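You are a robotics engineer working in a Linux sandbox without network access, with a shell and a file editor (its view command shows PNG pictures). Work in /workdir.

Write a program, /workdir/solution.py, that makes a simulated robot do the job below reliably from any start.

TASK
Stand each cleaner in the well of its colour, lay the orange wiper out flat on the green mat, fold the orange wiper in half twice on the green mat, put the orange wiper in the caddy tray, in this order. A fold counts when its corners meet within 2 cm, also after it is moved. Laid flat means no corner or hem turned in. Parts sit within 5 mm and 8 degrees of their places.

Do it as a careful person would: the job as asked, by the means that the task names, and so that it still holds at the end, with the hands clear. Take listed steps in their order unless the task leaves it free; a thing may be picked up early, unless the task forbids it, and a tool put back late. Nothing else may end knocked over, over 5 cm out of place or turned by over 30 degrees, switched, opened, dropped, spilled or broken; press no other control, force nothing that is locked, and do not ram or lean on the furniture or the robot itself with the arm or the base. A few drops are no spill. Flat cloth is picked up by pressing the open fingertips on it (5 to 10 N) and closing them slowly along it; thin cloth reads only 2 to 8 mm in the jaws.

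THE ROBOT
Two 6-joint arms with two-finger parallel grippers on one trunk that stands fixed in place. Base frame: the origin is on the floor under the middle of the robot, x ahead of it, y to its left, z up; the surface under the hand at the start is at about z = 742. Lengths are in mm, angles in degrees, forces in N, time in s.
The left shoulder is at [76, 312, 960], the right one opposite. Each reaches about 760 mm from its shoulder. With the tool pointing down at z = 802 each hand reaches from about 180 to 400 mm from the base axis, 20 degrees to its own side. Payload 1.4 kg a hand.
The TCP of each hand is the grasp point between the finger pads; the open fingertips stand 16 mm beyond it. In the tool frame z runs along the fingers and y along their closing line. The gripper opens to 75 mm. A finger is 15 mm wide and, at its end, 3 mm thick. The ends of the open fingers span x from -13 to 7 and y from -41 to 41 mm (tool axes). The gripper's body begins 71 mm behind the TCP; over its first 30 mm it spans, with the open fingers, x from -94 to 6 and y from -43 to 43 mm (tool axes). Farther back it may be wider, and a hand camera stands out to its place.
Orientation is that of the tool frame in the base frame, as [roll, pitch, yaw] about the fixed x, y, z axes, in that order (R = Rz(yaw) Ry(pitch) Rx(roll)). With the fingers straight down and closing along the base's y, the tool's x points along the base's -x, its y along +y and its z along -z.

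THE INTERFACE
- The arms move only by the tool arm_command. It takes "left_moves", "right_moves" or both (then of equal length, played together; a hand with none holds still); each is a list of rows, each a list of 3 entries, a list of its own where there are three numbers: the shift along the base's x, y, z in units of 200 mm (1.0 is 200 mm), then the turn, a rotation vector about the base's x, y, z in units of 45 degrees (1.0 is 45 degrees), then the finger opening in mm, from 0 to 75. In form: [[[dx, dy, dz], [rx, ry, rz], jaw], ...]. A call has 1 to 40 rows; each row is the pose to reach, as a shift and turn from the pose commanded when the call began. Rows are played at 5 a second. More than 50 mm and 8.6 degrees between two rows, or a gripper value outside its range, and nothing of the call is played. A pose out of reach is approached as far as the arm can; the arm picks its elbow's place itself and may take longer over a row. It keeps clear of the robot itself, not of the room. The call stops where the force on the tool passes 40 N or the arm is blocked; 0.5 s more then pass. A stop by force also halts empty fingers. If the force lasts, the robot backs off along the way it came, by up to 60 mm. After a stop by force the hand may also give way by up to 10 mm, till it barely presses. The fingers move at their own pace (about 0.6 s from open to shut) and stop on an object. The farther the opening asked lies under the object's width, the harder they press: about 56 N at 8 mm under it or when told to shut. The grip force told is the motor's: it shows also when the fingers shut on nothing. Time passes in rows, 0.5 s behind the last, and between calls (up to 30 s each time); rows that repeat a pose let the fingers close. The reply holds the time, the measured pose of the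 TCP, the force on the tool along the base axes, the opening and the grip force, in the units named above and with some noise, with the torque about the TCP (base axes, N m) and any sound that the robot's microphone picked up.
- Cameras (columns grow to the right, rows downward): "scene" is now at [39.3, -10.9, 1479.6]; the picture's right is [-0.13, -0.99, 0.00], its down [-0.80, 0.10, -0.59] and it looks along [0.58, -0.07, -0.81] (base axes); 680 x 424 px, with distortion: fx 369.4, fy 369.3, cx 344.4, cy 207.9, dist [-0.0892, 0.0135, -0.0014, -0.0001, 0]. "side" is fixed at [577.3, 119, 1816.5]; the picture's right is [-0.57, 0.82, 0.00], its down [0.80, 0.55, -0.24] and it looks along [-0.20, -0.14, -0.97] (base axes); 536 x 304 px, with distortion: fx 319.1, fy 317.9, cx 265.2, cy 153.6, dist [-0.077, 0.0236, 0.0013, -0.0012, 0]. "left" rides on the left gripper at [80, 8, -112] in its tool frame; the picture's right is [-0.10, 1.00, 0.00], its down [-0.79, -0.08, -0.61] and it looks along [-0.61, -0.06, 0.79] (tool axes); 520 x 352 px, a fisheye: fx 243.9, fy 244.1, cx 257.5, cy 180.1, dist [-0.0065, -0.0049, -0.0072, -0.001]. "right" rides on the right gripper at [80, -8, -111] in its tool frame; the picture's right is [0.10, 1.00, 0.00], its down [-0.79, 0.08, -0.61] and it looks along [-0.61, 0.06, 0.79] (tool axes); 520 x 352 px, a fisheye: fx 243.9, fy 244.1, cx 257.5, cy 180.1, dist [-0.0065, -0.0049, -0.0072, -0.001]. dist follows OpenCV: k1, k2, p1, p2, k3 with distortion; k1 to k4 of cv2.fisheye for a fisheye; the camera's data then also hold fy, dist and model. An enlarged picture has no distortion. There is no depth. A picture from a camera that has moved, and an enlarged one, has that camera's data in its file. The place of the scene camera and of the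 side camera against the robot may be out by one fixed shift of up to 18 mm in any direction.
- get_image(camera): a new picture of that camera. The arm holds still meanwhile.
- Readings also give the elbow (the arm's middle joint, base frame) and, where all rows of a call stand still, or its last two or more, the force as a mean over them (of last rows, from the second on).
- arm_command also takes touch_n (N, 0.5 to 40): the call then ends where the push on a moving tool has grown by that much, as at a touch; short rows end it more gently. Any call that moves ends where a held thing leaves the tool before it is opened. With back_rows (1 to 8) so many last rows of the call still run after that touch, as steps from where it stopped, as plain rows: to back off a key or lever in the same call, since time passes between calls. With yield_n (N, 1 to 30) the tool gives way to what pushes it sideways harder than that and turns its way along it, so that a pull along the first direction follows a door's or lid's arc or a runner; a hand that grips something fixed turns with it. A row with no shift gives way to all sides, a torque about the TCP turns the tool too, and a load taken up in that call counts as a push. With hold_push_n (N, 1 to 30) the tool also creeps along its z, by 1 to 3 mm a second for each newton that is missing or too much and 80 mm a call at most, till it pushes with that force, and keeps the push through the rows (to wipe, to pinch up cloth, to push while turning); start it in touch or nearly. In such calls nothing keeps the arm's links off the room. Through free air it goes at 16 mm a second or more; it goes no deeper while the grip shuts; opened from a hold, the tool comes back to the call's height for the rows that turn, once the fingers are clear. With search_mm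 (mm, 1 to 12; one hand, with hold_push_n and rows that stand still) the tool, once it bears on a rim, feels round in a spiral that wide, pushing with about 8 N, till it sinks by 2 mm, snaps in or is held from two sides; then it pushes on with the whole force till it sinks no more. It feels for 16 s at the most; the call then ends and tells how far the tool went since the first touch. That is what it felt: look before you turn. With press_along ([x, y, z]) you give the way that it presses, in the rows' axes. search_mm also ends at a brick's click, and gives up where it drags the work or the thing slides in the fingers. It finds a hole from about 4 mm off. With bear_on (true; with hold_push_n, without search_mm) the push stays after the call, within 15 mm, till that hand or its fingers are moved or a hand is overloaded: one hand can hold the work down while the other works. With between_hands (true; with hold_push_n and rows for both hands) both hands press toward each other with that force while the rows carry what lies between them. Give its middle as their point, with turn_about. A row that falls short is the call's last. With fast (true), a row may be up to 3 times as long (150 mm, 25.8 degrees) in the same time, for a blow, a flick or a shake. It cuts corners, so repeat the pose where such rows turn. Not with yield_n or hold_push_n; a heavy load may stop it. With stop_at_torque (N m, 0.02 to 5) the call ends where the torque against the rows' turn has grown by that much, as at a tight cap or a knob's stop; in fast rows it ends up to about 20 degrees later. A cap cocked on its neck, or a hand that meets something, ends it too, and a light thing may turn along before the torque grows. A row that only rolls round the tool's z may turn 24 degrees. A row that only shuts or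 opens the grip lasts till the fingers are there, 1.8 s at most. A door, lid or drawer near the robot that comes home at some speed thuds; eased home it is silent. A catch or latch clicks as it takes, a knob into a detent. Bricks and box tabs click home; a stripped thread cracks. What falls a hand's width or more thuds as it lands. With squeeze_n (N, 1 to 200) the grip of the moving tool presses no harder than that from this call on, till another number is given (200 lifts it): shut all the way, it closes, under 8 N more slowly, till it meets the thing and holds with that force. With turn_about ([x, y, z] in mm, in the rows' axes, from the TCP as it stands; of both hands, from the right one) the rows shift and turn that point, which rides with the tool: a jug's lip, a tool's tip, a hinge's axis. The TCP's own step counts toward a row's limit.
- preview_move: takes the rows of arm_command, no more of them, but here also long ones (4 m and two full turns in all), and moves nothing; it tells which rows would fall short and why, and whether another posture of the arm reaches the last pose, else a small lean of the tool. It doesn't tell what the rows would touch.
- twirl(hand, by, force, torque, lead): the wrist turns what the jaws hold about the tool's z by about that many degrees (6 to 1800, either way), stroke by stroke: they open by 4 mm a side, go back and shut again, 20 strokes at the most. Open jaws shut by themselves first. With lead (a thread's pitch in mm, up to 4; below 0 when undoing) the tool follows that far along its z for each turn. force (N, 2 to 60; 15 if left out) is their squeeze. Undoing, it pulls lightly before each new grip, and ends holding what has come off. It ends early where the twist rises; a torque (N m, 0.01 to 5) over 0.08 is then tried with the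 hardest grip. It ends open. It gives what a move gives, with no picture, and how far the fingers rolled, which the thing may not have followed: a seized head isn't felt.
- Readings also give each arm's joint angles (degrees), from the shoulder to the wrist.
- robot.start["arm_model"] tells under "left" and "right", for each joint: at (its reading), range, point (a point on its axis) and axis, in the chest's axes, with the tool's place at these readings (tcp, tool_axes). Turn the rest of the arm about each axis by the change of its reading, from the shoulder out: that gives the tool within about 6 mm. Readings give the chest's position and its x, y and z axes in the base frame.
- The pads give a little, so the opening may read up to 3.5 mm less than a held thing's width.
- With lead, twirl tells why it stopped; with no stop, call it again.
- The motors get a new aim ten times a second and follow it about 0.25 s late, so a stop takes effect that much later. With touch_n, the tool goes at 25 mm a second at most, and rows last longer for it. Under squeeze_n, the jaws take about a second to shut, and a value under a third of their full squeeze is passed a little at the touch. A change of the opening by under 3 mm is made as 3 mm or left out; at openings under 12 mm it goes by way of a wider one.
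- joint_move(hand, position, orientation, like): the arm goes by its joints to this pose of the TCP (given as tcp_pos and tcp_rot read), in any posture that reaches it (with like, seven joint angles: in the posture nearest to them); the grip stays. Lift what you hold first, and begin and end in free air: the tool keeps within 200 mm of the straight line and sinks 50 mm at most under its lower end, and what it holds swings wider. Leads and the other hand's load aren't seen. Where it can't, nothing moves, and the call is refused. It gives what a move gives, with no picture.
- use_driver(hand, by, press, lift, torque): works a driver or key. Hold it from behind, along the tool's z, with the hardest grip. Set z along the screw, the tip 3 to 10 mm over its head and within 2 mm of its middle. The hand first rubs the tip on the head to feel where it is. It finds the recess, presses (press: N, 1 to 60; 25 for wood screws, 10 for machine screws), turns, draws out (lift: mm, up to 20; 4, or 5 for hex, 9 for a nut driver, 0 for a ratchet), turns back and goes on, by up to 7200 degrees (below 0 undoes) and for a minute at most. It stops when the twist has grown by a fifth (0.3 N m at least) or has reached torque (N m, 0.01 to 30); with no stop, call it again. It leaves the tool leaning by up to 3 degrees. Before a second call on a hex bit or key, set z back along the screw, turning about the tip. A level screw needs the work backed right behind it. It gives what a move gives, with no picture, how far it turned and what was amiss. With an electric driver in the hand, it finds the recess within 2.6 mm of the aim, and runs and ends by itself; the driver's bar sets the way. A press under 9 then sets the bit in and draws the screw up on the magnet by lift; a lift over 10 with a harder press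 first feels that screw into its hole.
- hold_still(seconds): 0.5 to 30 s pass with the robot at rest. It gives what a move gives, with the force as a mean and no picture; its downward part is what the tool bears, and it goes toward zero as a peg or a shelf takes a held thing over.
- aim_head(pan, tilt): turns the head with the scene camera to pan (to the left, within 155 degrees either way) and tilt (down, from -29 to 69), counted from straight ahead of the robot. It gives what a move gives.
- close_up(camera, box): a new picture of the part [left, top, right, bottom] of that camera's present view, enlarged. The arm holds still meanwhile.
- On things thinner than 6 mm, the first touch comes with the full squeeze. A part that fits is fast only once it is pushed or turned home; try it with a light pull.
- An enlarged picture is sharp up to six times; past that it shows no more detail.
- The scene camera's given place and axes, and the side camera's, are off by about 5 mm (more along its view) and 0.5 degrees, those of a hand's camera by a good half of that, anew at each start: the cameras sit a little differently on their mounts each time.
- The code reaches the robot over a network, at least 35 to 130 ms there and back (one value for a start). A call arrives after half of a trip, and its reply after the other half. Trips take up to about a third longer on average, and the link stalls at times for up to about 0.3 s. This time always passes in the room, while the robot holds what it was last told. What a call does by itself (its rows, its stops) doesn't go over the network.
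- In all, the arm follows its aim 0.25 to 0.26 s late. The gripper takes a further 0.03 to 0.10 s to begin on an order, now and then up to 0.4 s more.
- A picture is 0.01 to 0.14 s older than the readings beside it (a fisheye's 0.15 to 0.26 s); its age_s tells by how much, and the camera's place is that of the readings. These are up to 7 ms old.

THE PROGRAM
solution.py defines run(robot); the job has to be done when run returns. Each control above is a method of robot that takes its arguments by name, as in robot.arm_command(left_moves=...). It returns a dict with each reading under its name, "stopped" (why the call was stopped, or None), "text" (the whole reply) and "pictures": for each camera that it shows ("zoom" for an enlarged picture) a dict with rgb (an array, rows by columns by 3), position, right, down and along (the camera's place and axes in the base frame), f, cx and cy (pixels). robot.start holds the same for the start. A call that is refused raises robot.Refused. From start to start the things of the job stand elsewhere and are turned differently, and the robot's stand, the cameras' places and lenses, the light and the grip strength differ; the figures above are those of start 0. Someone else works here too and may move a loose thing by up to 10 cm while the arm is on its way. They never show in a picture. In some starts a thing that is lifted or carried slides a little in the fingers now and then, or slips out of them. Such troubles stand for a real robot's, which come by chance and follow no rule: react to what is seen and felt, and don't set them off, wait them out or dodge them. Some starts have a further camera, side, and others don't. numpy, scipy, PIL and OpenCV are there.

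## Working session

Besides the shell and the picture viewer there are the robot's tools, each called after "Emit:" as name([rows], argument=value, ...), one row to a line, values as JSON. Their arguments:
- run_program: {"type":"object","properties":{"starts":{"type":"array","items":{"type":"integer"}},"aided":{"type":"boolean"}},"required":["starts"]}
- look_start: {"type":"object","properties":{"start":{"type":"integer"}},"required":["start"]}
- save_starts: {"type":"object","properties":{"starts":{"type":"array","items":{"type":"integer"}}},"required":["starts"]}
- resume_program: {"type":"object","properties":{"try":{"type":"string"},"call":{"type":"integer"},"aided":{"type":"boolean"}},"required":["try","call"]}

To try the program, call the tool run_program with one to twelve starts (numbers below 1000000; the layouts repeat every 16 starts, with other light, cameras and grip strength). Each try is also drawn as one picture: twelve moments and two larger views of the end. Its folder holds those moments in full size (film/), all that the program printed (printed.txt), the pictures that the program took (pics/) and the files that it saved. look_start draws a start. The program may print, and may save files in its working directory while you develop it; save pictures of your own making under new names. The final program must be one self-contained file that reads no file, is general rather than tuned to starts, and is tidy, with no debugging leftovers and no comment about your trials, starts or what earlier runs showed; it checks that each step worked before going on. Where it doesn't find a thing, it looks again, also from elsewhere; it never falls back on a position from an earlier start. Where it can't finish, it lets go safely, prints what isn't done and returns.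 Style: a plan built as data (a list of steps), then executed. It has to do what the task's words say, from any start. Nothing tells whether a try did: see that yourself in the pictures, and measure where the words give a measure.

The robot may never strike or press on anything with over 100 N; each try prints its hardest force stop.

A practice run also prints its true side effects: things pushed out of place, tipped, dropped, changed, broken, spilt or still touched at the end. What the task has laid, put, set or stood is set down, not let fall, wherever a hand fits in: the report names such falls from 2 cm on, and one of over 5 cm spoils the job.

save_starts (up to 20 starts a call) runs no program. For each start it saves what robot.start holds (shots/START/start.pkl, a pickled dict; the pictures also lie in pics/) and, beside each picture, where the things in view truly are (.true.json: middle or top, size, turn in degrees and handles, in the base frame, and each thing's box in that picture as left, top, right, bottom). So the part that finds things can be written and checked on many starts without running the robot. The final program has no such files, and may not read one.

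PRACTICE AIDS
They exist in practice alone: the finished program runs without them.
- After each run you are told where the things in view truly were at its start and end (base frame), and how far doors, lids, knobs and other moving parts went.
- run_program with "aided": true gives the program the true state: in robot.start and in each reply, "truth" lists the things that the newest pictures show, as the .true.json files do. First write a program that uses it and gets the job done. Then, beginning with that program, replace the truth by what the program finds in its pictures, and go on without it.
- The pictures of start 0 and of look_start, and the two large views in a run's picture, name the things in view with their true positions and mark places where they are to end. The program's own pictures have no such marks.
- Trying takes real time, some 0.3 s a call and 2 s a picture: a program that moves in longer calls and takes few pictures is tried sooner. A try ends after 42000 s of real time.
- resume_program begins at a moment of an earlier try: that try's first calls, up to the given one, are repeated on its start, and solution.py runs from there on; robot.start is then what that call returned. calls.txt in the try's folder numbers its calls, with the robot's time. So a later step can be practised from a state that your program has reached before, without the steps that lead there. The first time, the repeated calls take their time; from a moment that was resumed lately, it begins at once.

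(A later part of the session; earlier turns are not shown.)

```bash
cd /workdir && wc -l src/*.py dev/*.py
```

```text
   298 src/10_geometry.py
   194 src/20_rig.py
    76 src/30_vision.py
   181 src/40_bench.py
   417 src/50_cleaners.py
   212 src/60_cloth.py
   147 src/70_spread.py
   125 src/80_fold.py
     7 dev/L.py
     6 dev/acts.py
    13 dev/arch.py
    48 dev/armfit.py
    18 dev/calfit.py
    50 dev/calfit2.py
    46 dev/calfit3.py
    21 dev/calfit4.py
    11 dev/capcheck.py
    16 dev/cc.py
     1 dev/cfg.py
    32 dev/common.py
     9 dev/crop.py
    15 dev/curl.py
    97 dev/devtools.py
    23 dev/dims.py
     4 dev/ed.py
    74 dev/expA.py
    23 dev/expB.py
    44 dev/expC.py
    36 dev/expD.py
    31 dev/expE.py
    72 dev/expF.py
   101 dev/expG.py
    17 dev/expH.py
    18 dev/expI.py
    52 dev/expJ.py
    65 dev/expK.py
   105 dev/expL.py
    27 dev/expM.py
    79 dev/expN.py
    17 dev/expO.py
    28 dev/expP.py
    59 dev/expQ.py
     6 dev/expR.py
    12 dev/expS.py
    27 dev/expT.py
    14 dev/f1.py
    21 dev/fake.py
    11 dev/flatcheck.py
    24 dev/footcheck.py
    17 dev/footscan.py
    20 dev/g3.py
    19 dev/gm.py
    89 dev/lib0.py
    34 dev/matsize.py
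    12 dev/ov.py
    12 dev/pinches.py
    20 dev/plancheck.py
    44 dev/poseerr.py
    12 dev/prof.py
    25 dev/pushes.py
    12 dev/seq.py
    41 dev/setup.py
  1650 dev/sol.py
     8 dev/st2.py
    29 dev/strip.py
    13 dev/surveycheck.py
    21 dev/top.py
    10 dev/trials.py
    15 dev/zz.py
  5133 total
```

```bash
cd /workdir && cat src/60_cloth.py
```

```text
# ---------------------------------------------------------------- the wiper

# How to set the open fingertips down to either side of a spot. The hand's azimuth may be off by about play, or by a
# whole period. With sweep 0 the fingers meet at the spot; with 1 or -1 the one to the left or right stays where it
# is, and the other, lowered by a roll of the hand, comes to it.
Hold = namedtuple("Hold", "spot azimuth play opening sweep lean period roll", defaults=(56, 0, 0, 180, 0))
Stance = namedtuple("Stance", "pose opening shift")


class Outline:
    """The wiper's outline on the table, anticlockwise, a point every 2 mm."""

    def __init__(self, points):
        points = ndimage.gaussian_filter1d(points, 1.0, axis=0, mode="wrap")
        if cv2.contourArea(np.float32(points), True) < 0:
            points = points[::-1]
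        closed = np.vstack([points, points[:1]])
        walked = np.cumsum(vec(0, length(np.diff(closed, axis=0))))
        steps = np.arange(0, walked[-1], 2.0)
        self.points = np.stack([np.interp(steps, walked, closed[:, k]) for k in (0, 1)], axis=-1)
        self.share = cv2.contourArea(np.float32(self.points)) / WIPER_SIZE ** 2
        self.middle = self.points.mean(axis=0)
        self.bend = self.turning(15)

    def __getitem__(self, k):
        return self.points[k % len(self.points)]

    def turning(self, span):
        """By how many degrees the outline turns at each of its points."""
        k = np.arange(len(self.points))
        return wrap(heading(self[k + span] - self[k]) - heading(self[k] - self[k - span]))

    def inward(self, k):
        return unit(leftward(unit(self[k + 18] - self[k]) - unit(self[k - 18] - self[k])))

    def depth(self, place):
        """How far inside the outline a place lies."""
        return cv2.pointPolygonTest(np.float32(self.points), place.tolist(), True)

    def corners(self):
        """The places where the outline comes to a point, each with how far it is from a clean right angle."""
        peaks = (self.bend == ndimage.maximum_filter1d(self.bend, 25, mode="wrap")) & (self.bend > 45)
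        flaw = 0.6 * abs(self.bend - 90) + 0.7 * np.maximum(65 - self.turning(5), 0)
        return [(k, flaw[k]) for k in np.flatnonzero(peaks)]

    def straight_from(self, k, way):
        """The far end of the nearly straight stretch that runs from point k one way, and its worth."""
        best = (-np.inf, k)
        for count in range(40, 175):
            end = (k + way * count) % len(self.points)
            chord = self[end] - self[k]
            bulge = abs((self[k + way * np.arange(count)] - self[k]) @ leftward(unit(chord))).max()
            if length(chord) > WIPER_SIZE + 12 or bulge > 36:
                break
            best = max(best, (length(chord) - 4 * bulge + 0.6 * min(self.bend[end], 90), end))
        return best[::-1]

    def quad(self, ahead):
        """Where the lines along its four sides meet, seen toward ahead: near right, far right, far left, near left."""
        yaw = ahead + wrap(cv2.minAreaRect(np.float32(self.points))[2] - ahead, 90)
        normals = toward(yaw + vec(180, 270, 0, 90))
        out = self.points @ normals.T
        nearest, lines = np.argmax(out - out.max(axis=0), axis=1), []
        for side, normal in enumerate(normals):
            points = self.points[nearest == side]
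            along = points @ leftward(normal)
            points = points[abs(along - (along.max() + along.min()) / 2) < 0.42 * np.ptp(along) + 1]
            way, point = cv2.fitLine(np.float32(points), cv2.DIST_L1, 0, 0.01, 0.01).reshape(2, 2)
            normal = leftward(way) if abs(way @ normal) < 0.5 else normal
            lines.append(vec(normal, -normal @ point))
        meets = np.cross(lines, np.roll(lines, -1, axis=0))
        return meets[:, :2] / meets[:, 2:]

    def ends(self, ahead):
        """Its points that stand out farthest toward the corners of its quad."""
        corners = self.quad(ahead)
        outward = unit(corners - np.roll(corners, 1, axis=0)) + unit(corners - np.roll(corners, -1, axis=0))
        return np.argmax(self.points @ outward.T, axis=0)

    def nearest(self, place):
        return self.points[np.argmin(length(self.points - place[..., None, :]), axis=-1)]


class Wiper:
    """Seeing, pinching and carrying the orange wiper."""

    def __init__(self, bench):
        self.bench, self.rig = bench, bench.rig

    def outline(self):
        area = at_height(self.bench.on_mat(vec(-215, -215, 260, 260), vec(-380, 260, -380, 260)), MAT_Z)
        picture = self.rig.look_at("scene", area)
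        points = picture.places(outline(largest(mask_of(picture, "orange"))), MAT_Z + 3)
        if len(points) < 40:
            raise Trouble("the wiper is not to be seen")
        SEEN(self, picture, Outline(points))  #dev
        return Outline(points)

    def stance(self, hand, hold, walls=()):
        """The way, nearest to the one wished for, to set both fingertips on the table; or None."""
        turns, tips = (grid.ravel() for grid in np.meshgrid(np.arange(-180, 180, 5.0), np.arange(-35, 36, 5.0)))
        off = wrap(turns, hold.period)
        staying = hold.sweep * toward(hold.azimuth + off + 90)
        rots = turn(at_height(-hold.roll * leftward(staying), 0)) @ tool(hold.azimuth + turns, hold.lean + tips)
        shifts = at_height(hold.opening / 2 * staying, 0)
        poses = tip_pose(at_height(hold.spot, MAT_Z + 2), rots)
        room = np.min([self.rig.arms[hand].room(shifted(poses, shift)) for shift in (0, shifts + 26 * UP, 26 * UP)], axis=0)
        cost = (abs(off) * 10 / hold.play + 1.5 * np.maximum(abs(off) - hold.play, 0) + (0.5 + hold.lean / 12) * abs(tips)
                + 0.1 * abs(wrap(hold.azimuth + turns) + 45 * SIDE[hand]) + 3 * np.maximum(min(14, 2 + hold.play) - room, 0))
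        body = np.vstack([gripper_points(hold.opening) + [0, side * hold.opening / 4, 0] for side in {hold.sweep, -hold.sweep}])
        halfway = self.bench.cheapest(hand, shifted(poses, shifts / 2), np.where(room > 4, cost, np.inf), body, walls)
        if halfway is None:
            return None
        shift = at_height(tip_of(halfway)[:2] - hold.spot, 0)
        return Stance(shifted(halfway, -shift), hold.opening, 2 * shift)

    def stances(self, holds):
        walls, found, limbs = walls_between({hand: hold.spot for hand, hold in holds.items()}), {}, []
        for hand in sorted(holds, key=lambda hand: -holds[hand].spot[0]):
            found[hand] = self.stance(hand, holds[hand], walls[hand] + limbs)
            if not found[hand]:
                raise Trouble("the wiper lies where the hands have no room")
            pose, _, shift = found[hand]
            limbs = [Link(start - lift, end - lift, radius) for lift in (0 * UP, shift + 30 * UP)
                     for start, end, radius in self.rig.arms[hand].limbs(shifted(pose, lift))]
        return found

    def hover(self, stances, height=13):
        """Bring the fingertips to rest just above their spots."""
        self.bench.travel({hand: shifted(stance.pose, (height + 13) * UP) for hand, stance in stances.items()},
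                          {hand: stance.opening for hand, stance in stances.items()})
        self.rig.settle({hand: shifted(stance.pose, height * UP) for hand, stance in stances.items()})

    def bear(self, tracks, force, jaws=None):
        """Play rows while the hands press on the table; tell whether a fold that gave way ended them early."""
        stopped = self.rig.play(tracks, jaws, hold_push_n=force, press_along=[0, 0, -1])
        if stopped and "left the tool" not in stopped:
            raise Trouble(f"a hand has met something: {stopped}")
        return bool(stopped)

    def press(self, hands, force, rows=8):
        self.bear({hand: [self.rig.reading(hand)] * rows for hand in hands}, force)

    def rub(self, shifts, force=2, opening=None):
        """Move the hands along the table while they press on it."""
        shares = np.linspace(0, 1, 3 + int(max(map(length, shifts.values())) / 7))[1:]
        self.bear({hand: [shifted(self.rig.reading(hand), vec(share * shift, 0)) for share in shares]
                   for hand, shift in shifts.items()}, force, opening and dict.fromkeys(shifts, shares * opening))

    def slide(self, goals, force=2):
        """Rub the fingertips to their goals; the soft arms stay behind at first."""
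        for _ in range(3):
            misses = {hand: goal - self.rig.tip(hand)[:2] for hand, goal in goals.items()}
            if max(map(length, misses.values())) > 3:
                self.rub({hand: miss + 2 * unit(miss) for hand, miss in misses.items()}, force)

    def raise_hands(self, hands, height=30):
        self.rig.try_move({hand: shifted(self.rig.pose(hand), height * UP) for hand in hands}, step=15)

    def pinch(self, stances, height=13):
        self.hover(stances, height)
        return self.nip(stances)

    def nip(self, stances):
        """Press the open fingertips on the cloth, shut them and lift a little; tell whether all have cloth."""
        rig = self.rig
        self.press(stances, 8, 7)
        for hand in stances: HAND(hand, f'down {tip_of(stances[hand].pose)}')  #dev
        for _ in range(4):
            jaws = {hand: vec(np.linspace(max(rig.width(hand), 7), 7, 7), 0, 0, 0) for hand in stances}
            tracks = {hand: [shifted(rig.reading(hand), stance.shift * (jaws[hand][0] - jaw) / stance.opening)
                             for jaw in jaws[hand]] for hand, stance in stances.items()}
            if not self.bear(tracks, 8, jaws):
                break
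        for hand in stances: HAND(hand, 'shut')  #dev
        self.raise_hands(stances)
        LOG('NIP', [rig.width(hand) for hand in stances])  #dev
        return self.holds(stances)

    def holds(self, hands=HANDS):
        return all(self.rig.jaw[hand] == 0 and self.rig.width(hand) > 0.5 for hand in hands)

    def lead(self, legs, step=30):
        """Lead the hands along; each leg tells for each of them where its fingertips are to be and its wished turn."""
        rig = self.rig
        routes = {hand: [rig.pose(hand)] for hand in legs[0]}
        for start, end in zip([{hand: Pose(rig.tip(hand), rig.pose(hand).rot) for hand in routes}] + legs, legs):
            count = 1 + int(max(max(length(end[hand].pos - start[hand].pos) / 70,
                                    length(turn_between(start[hand].rot, end[hand].rot)) / 20) for hand in routes))
            for share in np.arange(1, count + 1) / count:
                wishes = {hand: between(start[hand], end[hand], share) for hand in routes}
                walls, limbs = walls_between({hand: wish.pos for hand, wish in wishes.items()}), []
                for hand in sorted(routes, key=lambda hand: -wishes[hand].pos[0]):
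                    routes[hand].append(self.bench.aloft(hand, *wishes[hand], walls=walls[hand] + limbs,
                                                         opening=rig.jaw[hand] + 4, after=routes[hand][-1]))
                    limbs = rig.arms[hand].limbs(routes[hand][-1])
        rig.move({hand: route[1:] for hand, route in routes.items()}, step)

    def let_go(self, hands=HANDS):
        """Bring what the hands hold down to the mat, open them and draw them aside."""
        rig, bench = self.rig, self.bench
        laden = [hand for hand in hands if self.holds([hand])]
        if laden:
            middle = np.mean([rig.tip(hand) for hand in laden], axis=0)
            shift = (np.clip(middle[:2], bench.mat - 70, bench.mat + 70) - middle[:2]) * (middle[2] > MAT_Z + 60)
            with contextlib.suppress(Trouble):
                self.lead([{hand: Pose(at_height(rig.tip(hand)[:2] + shift, z), rig.pose(hand).rot) for hand in laden}
                           for z in (middle[2], MAT_Z + 20)])
        rig.stand({hand: [max(rig.jaw[hand], opening) for opening in (20, 40)] for hand in hands})
        bench.park(*sorted(hands, key=lambda hand: rig.tip(hand)[0]))
```

```bash
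cd /workdir && cat src/70_spread.py src/80_fold.py
```

```text
class Spreader(Wiper):
    """Opening the crumpled wiper and laying it out flat."""

    def __init__(self, bench):
        super().__init__(bench)
        self.last_held, self.mishaps = [], 0

    def target(self):
        """The place on the mat for the flat wiper, where both hands can work on it."""
        y = self.bench.mat[1]
        return vec(391, np.clip(-130, y - 25, y + 8))

    def drag(self, shape):
        """Lift the wiper by one end and draw it across the mat, so that a corner trails behind."""
        rig, (_, y) = self.rig, self.bench.mat
        free = (np.min([length(shape.points - place) for place in self.last_held], axis=0) if self.last_held
                else length(shape.points - shape.middle) - 0.5 * np.maximum(shape.points[:, 0] - shape.middle[0], 0))
        k = np.argmax(free + 0.3 * np.clip(shape.bend, 0, 90) - 2 * np.maximum(215 - shape.points[:, 0], 0)
                      - 2 * np.maximum(shape.points[:, 1] - y - 170, 0))
        hold = Hold(shape[k] + (45 if shape.turning(5)[k] > 50 else 22) * shape.inward(k), heading(shape.inward(k)) - 90, 60)
        if not self.pinch(self.stances({"right": hold})):
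            self.last_held = [hold.spot]
            raise Trouble("the fingers have missed the wiper")
        leftwards = shape.middle[1] < y - 110
        path = ((-320, 420), (-210, 370), (160, 40), (172, 18)) if leftwards else ((170, 410), (60, 360), (-305, 40), (-320, 18))
        rot = tool(azimuth_of(rig.pose("right")), 0)
        self.lead([{"right": Pose(tip, rot)} for tip in
                   [at_height(rig.tip("right"), 950)] + [vec(365, y + left, MAT_Z + up) for left, up in path[:1]]], 36)
        self.lead([{"right": Pose(vec(365, y + left, MAT_Z + up), rot)} for left, up in path[1:]], 36)
        self.last_held = [rig.tip("right")[:2]]
        self.let_go(["right"])

    @staticmethod
    def hold_at(shape, k, end, way):
        """How to take, at point k, the stretch of the outline that runs from there one way to another point."""
        square, play = heading(shape[end] - shape[k]) + 90 * way, 10 if shape.share > 0.62 else 25
        k += way * (ALONG(shape) // 2 if shape.bend[k] > 40 else 12 if shape.bend[k] < -10 else 0)
        inward = square + np.clip(wrap(heading(shape[k + 16 * way] - shape[k]) + 90 * way - square), -play, play)
        return Hold(shape[k] + 14 * toward(inward), inward - 90, play, 52, sweep=1, roll=3)

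    def hems(self, shape):
        """Stretches of the outline that may be one hem, as worth, first point, last point and way; the best first."""
        def freedom(k):
            return min([240] + [length(shape[k] - place) for place in self.last_held])

        found = []
        for (k, flaw), way in itertools.product(shape.corners(), (1, -1)):
            end, worth = shape.straight_from(k, way)
            skew = abs(wrap(heading(shape[end] - shape[k]) - 90, 180))
            found.append((0.3 * worth + 0.22 * freedom(k) + 0.12 * freedom(end) - flaw - 0.15 * skew, k, end, way))
        if shape.share > 0.62:
            ends = shape.ends(0)
            sides = shape[np.roll(ends, -1)] - shape[ends]
            for k, end, side, opposite in zip(ends, np.roll(ends, -1), sides, np.roll(sides, 2, axis=0)):
                found.append((length(side - opposite) / 2 - 0.2 * abs(wrap(heading(side) + 90))
                              + 0.5 * min(max(freedom(k), freedom(end)), 180), k, end, 1))
        return sorted(found, reverse=True)

    def pair(self, shape):
        """Stances at both ends of a hem that the hands can get at squarely, or None."""
        best = 45, None
        for worth, k, end, way in self.hems(shape):
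            holds = dict(zip(HANDS, sorted([self.hold_at(shape, k, end, way), self.hold_at(shape, end, k, -way)],
                                           key=lambda hold: -hold.spot @ toward(115))))
            if worth > best[0] and length(holds["left"].spot - holds["right"].spot) > 95:
                with contextlib.suppress(Trouble):
                    stances = self.stances(holds)
                    worth -= sum(0.6 * max(abs(wrap(azimuth_of(stances[hand].pose) - hold.azimuth, 180)) - hold.play, 0)
                                 for hand, hold in holds.items())
                    if worth > best[0]:
                        best = worth, stances
        if best[1]: LOG('PAIR', best[0]); MARK([tip_of(s.pose)[:2] for s in best[1].values()])  #dev
        return best[1]

    def stretch(self):
        """Draw the hands apart till the cloth between them is taut; tell how far apart they are then."""
        rig = self.rig
        for rows in (8, 20, 20):
            before = rig.tip("right")
            rig.stand({"right": [0] * rows}, hold_push_n=3, press_along=unit(at_height(before - rig.tip("left"), 0)).tolist())
            gap = length(rig.tip("right") - rig.tip("left"))
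            LOG('stretch', length(rig.tip("right") - before), 'gap', gap)  #dev
            if not self.holds():
                raise Trouble("the wiper has slipped out of the fingers")
            if length(rig.tip("right") - before) < 2.2 * rows or gap > 380:
                break
        return gap

    def lay(self, stances):
        """Take the wiper up with both hands, let it hang open and draw it onto the mat, away from the robot."""
        rig, target = self.rig, self.target()
        if not self.pinch(stances):
            raise Trouble("the fingers have missed the wiper")
        span = rig.tip("left") - rig.tip("right")
        azimuths = {hand: azimuth_of(rig.pose(hand)) + wrap(90 - heading(span)) for hand in HANDS}
        square = {"left": -88, "right": 88 if azimuths["right"] > -10 else -88}

        def leg(x, height, tilt=0, over=0.7):
            """A hand that gripped askew has to be askew the other way when the wiper has turned over."""
            y = target[1] + max(100 - gap / 2, 0)
            skews = {hand: over * np.clip(wrap(azimuths[hand] - 90, 180), -30, 30) for hand in HANDS}
            return {hand: Pose(vec(x, y + SIDE[hand] * gap / 2, MAT_Z + height),
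                               turn([0, tilt, 0]) @ tool(square[hand] - skews[hand], 0)) for hand in HANDS}

        def drop():
            return np.hypot(258, max(240 - gap, 0))

        gap = length(span) - 3
        self.lead([{hand: Pose(at_height(rig.tip(hand), MAT_Z + 120), tool(azimuth_of(rig.pose(hand)), 0)) for hand in HANDS},
                   leg(330, drop() + 40, over=0)], 36)
        if gap < WIPER_SIZE - 2 * ALONG() - 16:
            gap = self.stretch() - 5
        JAWS(self, 'hang')  #dev
        end = target[0] + 108
        self.lead([leg(205, drop() + 15, over=0)], 25)
        rig.wait(0.8)
        JAWS(self, 'near')  #dev
        self.lead([leg(250, drop() - 12, over=0), leg(end - 14, 45, 10), leg(end, 14, 5)], 26)
        JAWS(self, 'low')  #dev
        self.last_held = [rig.tip(hand)[:2] for hand in HANDS]
        rig.stand(dict.fromkeys(HANDS, [12, 24]))
        JAWS(self, 'open')  #dev
        self.lead([leg(end + 46, 10, -8), leg(end + 46, 50, -8)], 10)
        JAWS(self, 'ploughed')  #dev
        self.bench.park(*HANDS)

    def is_flat(self):
        shape = self.outline()
        corners = shape.quad(0)
        hems = np.roll(corners, -1, axis=0) - corners
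        LOG('sides', length(hems), 'cuts', length(shape.nearest(corners) - corners))  #dev
        return (shape.share > 0.94 and length(shape.middle - self.target()) < 55 and abs(heading(hems[0] - hems[2])) < 15
                and length(hems).min() > WIPER_SIZE - 13 and length(shape.nearest(corners) - corners).max() < 14)

    def spread(self):
        """Make one move that brings the wiper nearer to lying flat."""
        shape = self.outline()
        stances = self.last_held and self.mishaps < 2 and self.pair(shape)
        TAG('lay' if stances else 'drag')  #dev
        self.mishaps += 1
        if stances:
            self.lay(stances)
        else:
            self.drag(shape)
        self.mishaps = 0


# How a hand holds a crease that it lays down: its azimuth from the way that it goes, and, both at first and at last,
# its lean and how far its wrist leads.
Grip = namedtuple("Grip", "azimuth leans tilts")


class Folder(Spreader):
    """Folding the flat wiper and putting it in the tray.

    For each fold the hands lift the wiper along the line of the fold, so that its halves hang side by side, and
    draw it down onto the mat."""

    FIRST, SECOND = 93.0, 20.0  # the headings from the open ends to the crease, after each fold

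    def lay_double(self, crease, way, run, drop, grips):
        """Lift the ridge that the hands hold, and lay it at crease with its flaps trailing behind it."""
        rig = self.rig
        tips = {hand: rig.tip(hand) for hand in HANDS}
        middle, span = (tips["left"] + tips["right"])[:2] / 2, tips["left"] - tips["right"]
        start, swivel = crease - run * toward(way), wrap(way + 90 - heading(span))

        def leg(place, height, turned=1.0, laid=0.0):
            ahead, now = way - (1 - turned) * swivel, functools.partial(np.interp, laid, (0.25, 0.8))
            return {hand: Pose(at_height(place + SIDE[hand] * length(span) / 2 * toward(ahead + 90), MAT_Z + height),
                               turn(vec(turned * now(grip.tilts) * toward(ahead + 90), 0))
                               @ tool(ahead + grip.azimuth, now(grip.leans))) for hand, grip in grips.items()}

        self.lead([leg(middle, height, 0) for height in (70, 160)], 22)
        self.lead([leg(middle + share * (start - middle), 160, 0.85 * share) for share in (0.25, 0.5, 0.75, 1)]
                  + [leg(start, drop + 8, 0.85)], 24)
        JAWS(self, 'hang')  #dev
        if not self.holds():
            raise Trouble("the wiper has slipped out of the fingers")
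        self.lead([leg(start + share * (crease - start), height, 0.85 + 0.15 * share, share)
                   for share, height in ((0.17, drop - 12), (0.42, drop - 48), (0.75, 30), (1, 20))], 22)
        JAWS(self, 'laid')  #dev
        self.last_held = [rig.tip("left")[:2], crease]
        rig.stand(dict.fromkeys(HANDS, [15, 30]))
        self.lead([leg(crease + ahead * toward(way), height, laid=1) for ahead, height in ((22, 30), (30, 70))], 20)
        self.bench.park(*HANDS)

    def overhang(self, hand, inward):
        """How much farther the wiper's edge runs to the left of a hand's fingertips than to the right, seen inward."""
        picture = self.rig.look(hand)
        points = picture.places(np.argwhere(mask_of(picture, "orange"))[:, ::-1], MAT_Z + 3) - self.rig.tip(hand)[:2]
        aside = points[(abs(points @ inward) < 45) & (length(points) < 190)] @ leftward(inward)
        if len(aside) < 200:
            raise Trouble(f"the {hand} hand's camera does not show the wiper")
        LOG('overhang', hand, np.sort(aside)[[4, -5]], np.sort(aside)[[4, -5]].sum(), 'true', CORNERS(self, hand, inward)); SHOT(picture, 'over')  #dev
        return np.sort(aside)[[4, -5]].sum()

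    def take_middles(self, holds):
        """Pinch edges of the wiper in their middles; a pinch that proves lopsided is smoothed out and made again."""
        for _ in range(3):
            stances = self.stances({hand: hold for hand, (hold, _) in holds.items()})
            if not self.pinch(stances):
                raise Trouble("the fingers have missed the wiper")
            misses = {hand: self.overhang(hand, inward) for hand, (_, inward) in holds.items()}
            if max(map(abs, misses.values())) < 17:
                return
            self.rig.move({hand: shifted(stance.pose, 8 * UP) for hand, stance in stances.items()}, 12)
            self.bear({hand: [self.rig.reading(hand)] * 10 for hand in holds}, 4,
                      dict.fromkeys(holds, vec(0, 0, 0, 0, np.linspace(8, 58, 6))))
            self.raise_hands(holds)
            holds = {hand: (hold._replace(spot=hold.spot + np.clip(misses[hand] / 3, -10, 10) * leftward(inward)), inward)
                     for hand, (hold, inward) in holds.items()}
        raise Trouble("the fingers do not find the middle of the wiper")

    def fold_once(self):
        corners, y = self.outline().quad(0), self.bench.mat[1]
        # It is mostly the far hem that is curled and so looks short.
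        right, left = (near + (0.15 * length(far - near) + 0.35 * WIPER_SIZE) * unit(far - near)
                       for near, far in (corners[:2], corners[:1:-1]))
        along = unit(left - right)
        FLAPS(self, right, along)  #dev
        self.take_middles({"left": (Hold(left - 10 * along, heading(-along), 3, opening=52, period=360), -along),
                           "right": (Hold(right + 8 * along, heading(-along), 3, opening=52, lean=5, period=360), along)})
        self.lay_double(vec(378, np.clip(-85, y, y + 140)), self.FIRST, 195, 131,
                        {"left": Grip(-90, (0, -9), (40, 18)), "right": Grip(-90, (27, 23), (-5, 4))})

    def fold_again(self):
        """Fingers that rub on the open hems take only the upper one. So the left hand draws the middle of the crease
        up and back, which makes both hems rise in one arch between the right hand's fingers."""
        rig, shape, y = self.rig, self.outline(), self.bench.mat[1]
        corners = shape.quad(self.FIRST)
        crease, along = shape.nearest(corners[1:3].mean(axis=0)), leftward(unit(corners[1] - corners[2]))
        FLAPS(self, crease, along)  #dev
        self.take_middles({"left": (Hold(crease - 5 * along, heading(-along), 8, opening=52, lean=20, period=360), -along)})
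        taken = rig.pose("left")

        def astride(ahead, aside=0.0):
            return tip_pose(at_height(crease + ahead * along + aside * leftward(along), MAT_Z + 16), tool(heading(along), 40))

        self.hover({"right": Stance(astride(-134), 72, 0)}, 0)
        rig.move({"left": tip_pose(at_height(crease + 22 * along, MAT_Z + 45), taken.rot), "right": astride(-107)}, 8)
        rig.settle({"right": astride(-107, np.clip(self.overhang("right", along) / 2, -10, 10))}, 2.5)
        rig.stand({"right": [50, 30, 12, 0, 0]})
        self.raise_hands(["right"], 25)
        LOG('w', rig.width('right')); self.overhang("right", along)  #dev
        if not self.holds():
            raise Trouble("the fingers have missed the hems")
        self.lay_double(vec(410, np.clip(-105, y - 60, y + 92)), self.SECOND, 175, 122,
                        {"left": Grip(-90, (28, 28), (0, 12)), "right": Grip(90, (30, 30), (0, 10))})

    def stow(self):
        """Take the folded wiper by its crease and draw it over the rim into the tray."""
        rig, shape = self.rig, self.outline()
        corners = shape.quad(self.SECOND)
        crease, way = shape.nearest(corners[1:3].mean(axis=0)), leftward(unit(corners[1] - corners[2]))
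        hold = Hold(crease - 8 * way, heading(way) - 90, 5, opening=48, sweep=-1, lean=10, period=360, roll=3)
        if not self.pinch(self.stances({"left": hold}), 17):
            raise Trouble("the fingers have missed the crease")
        PEEK(self, 'taken', 'left')  #dev
        (tray, yaw), rot = self.bench.tray, rig.pose("left").rot
        swivel, across = wrap(yaw + 90 - heading(way)), toward(yaw + 90)
        start = tray + min((shape.middle - tray) @ across + 110, -150) * across
        legs = [(between(Pose(rig.tip("left")[:2], rot), Pose(start, turn(swivel * UP) @ rot), share), 28) for share in (0.5, 1)]
        legs += [(Pose(tray + left * across, legs[1][0].rot), height) for left, height in ((-125, 45), (-35, 48), (25, 30), (54, 16))]
        for (place, rot), height in legs:
            self.lead([{"left": Pose(at_height(place, MAT_Z + height), rot)}], 16)
            PEEK(self, 'tow', 'left')  #dev
        rig.stand({"left": [14, 26]})
        self.raise_hands(["left"], 50)
        self.bench.park("left")
```

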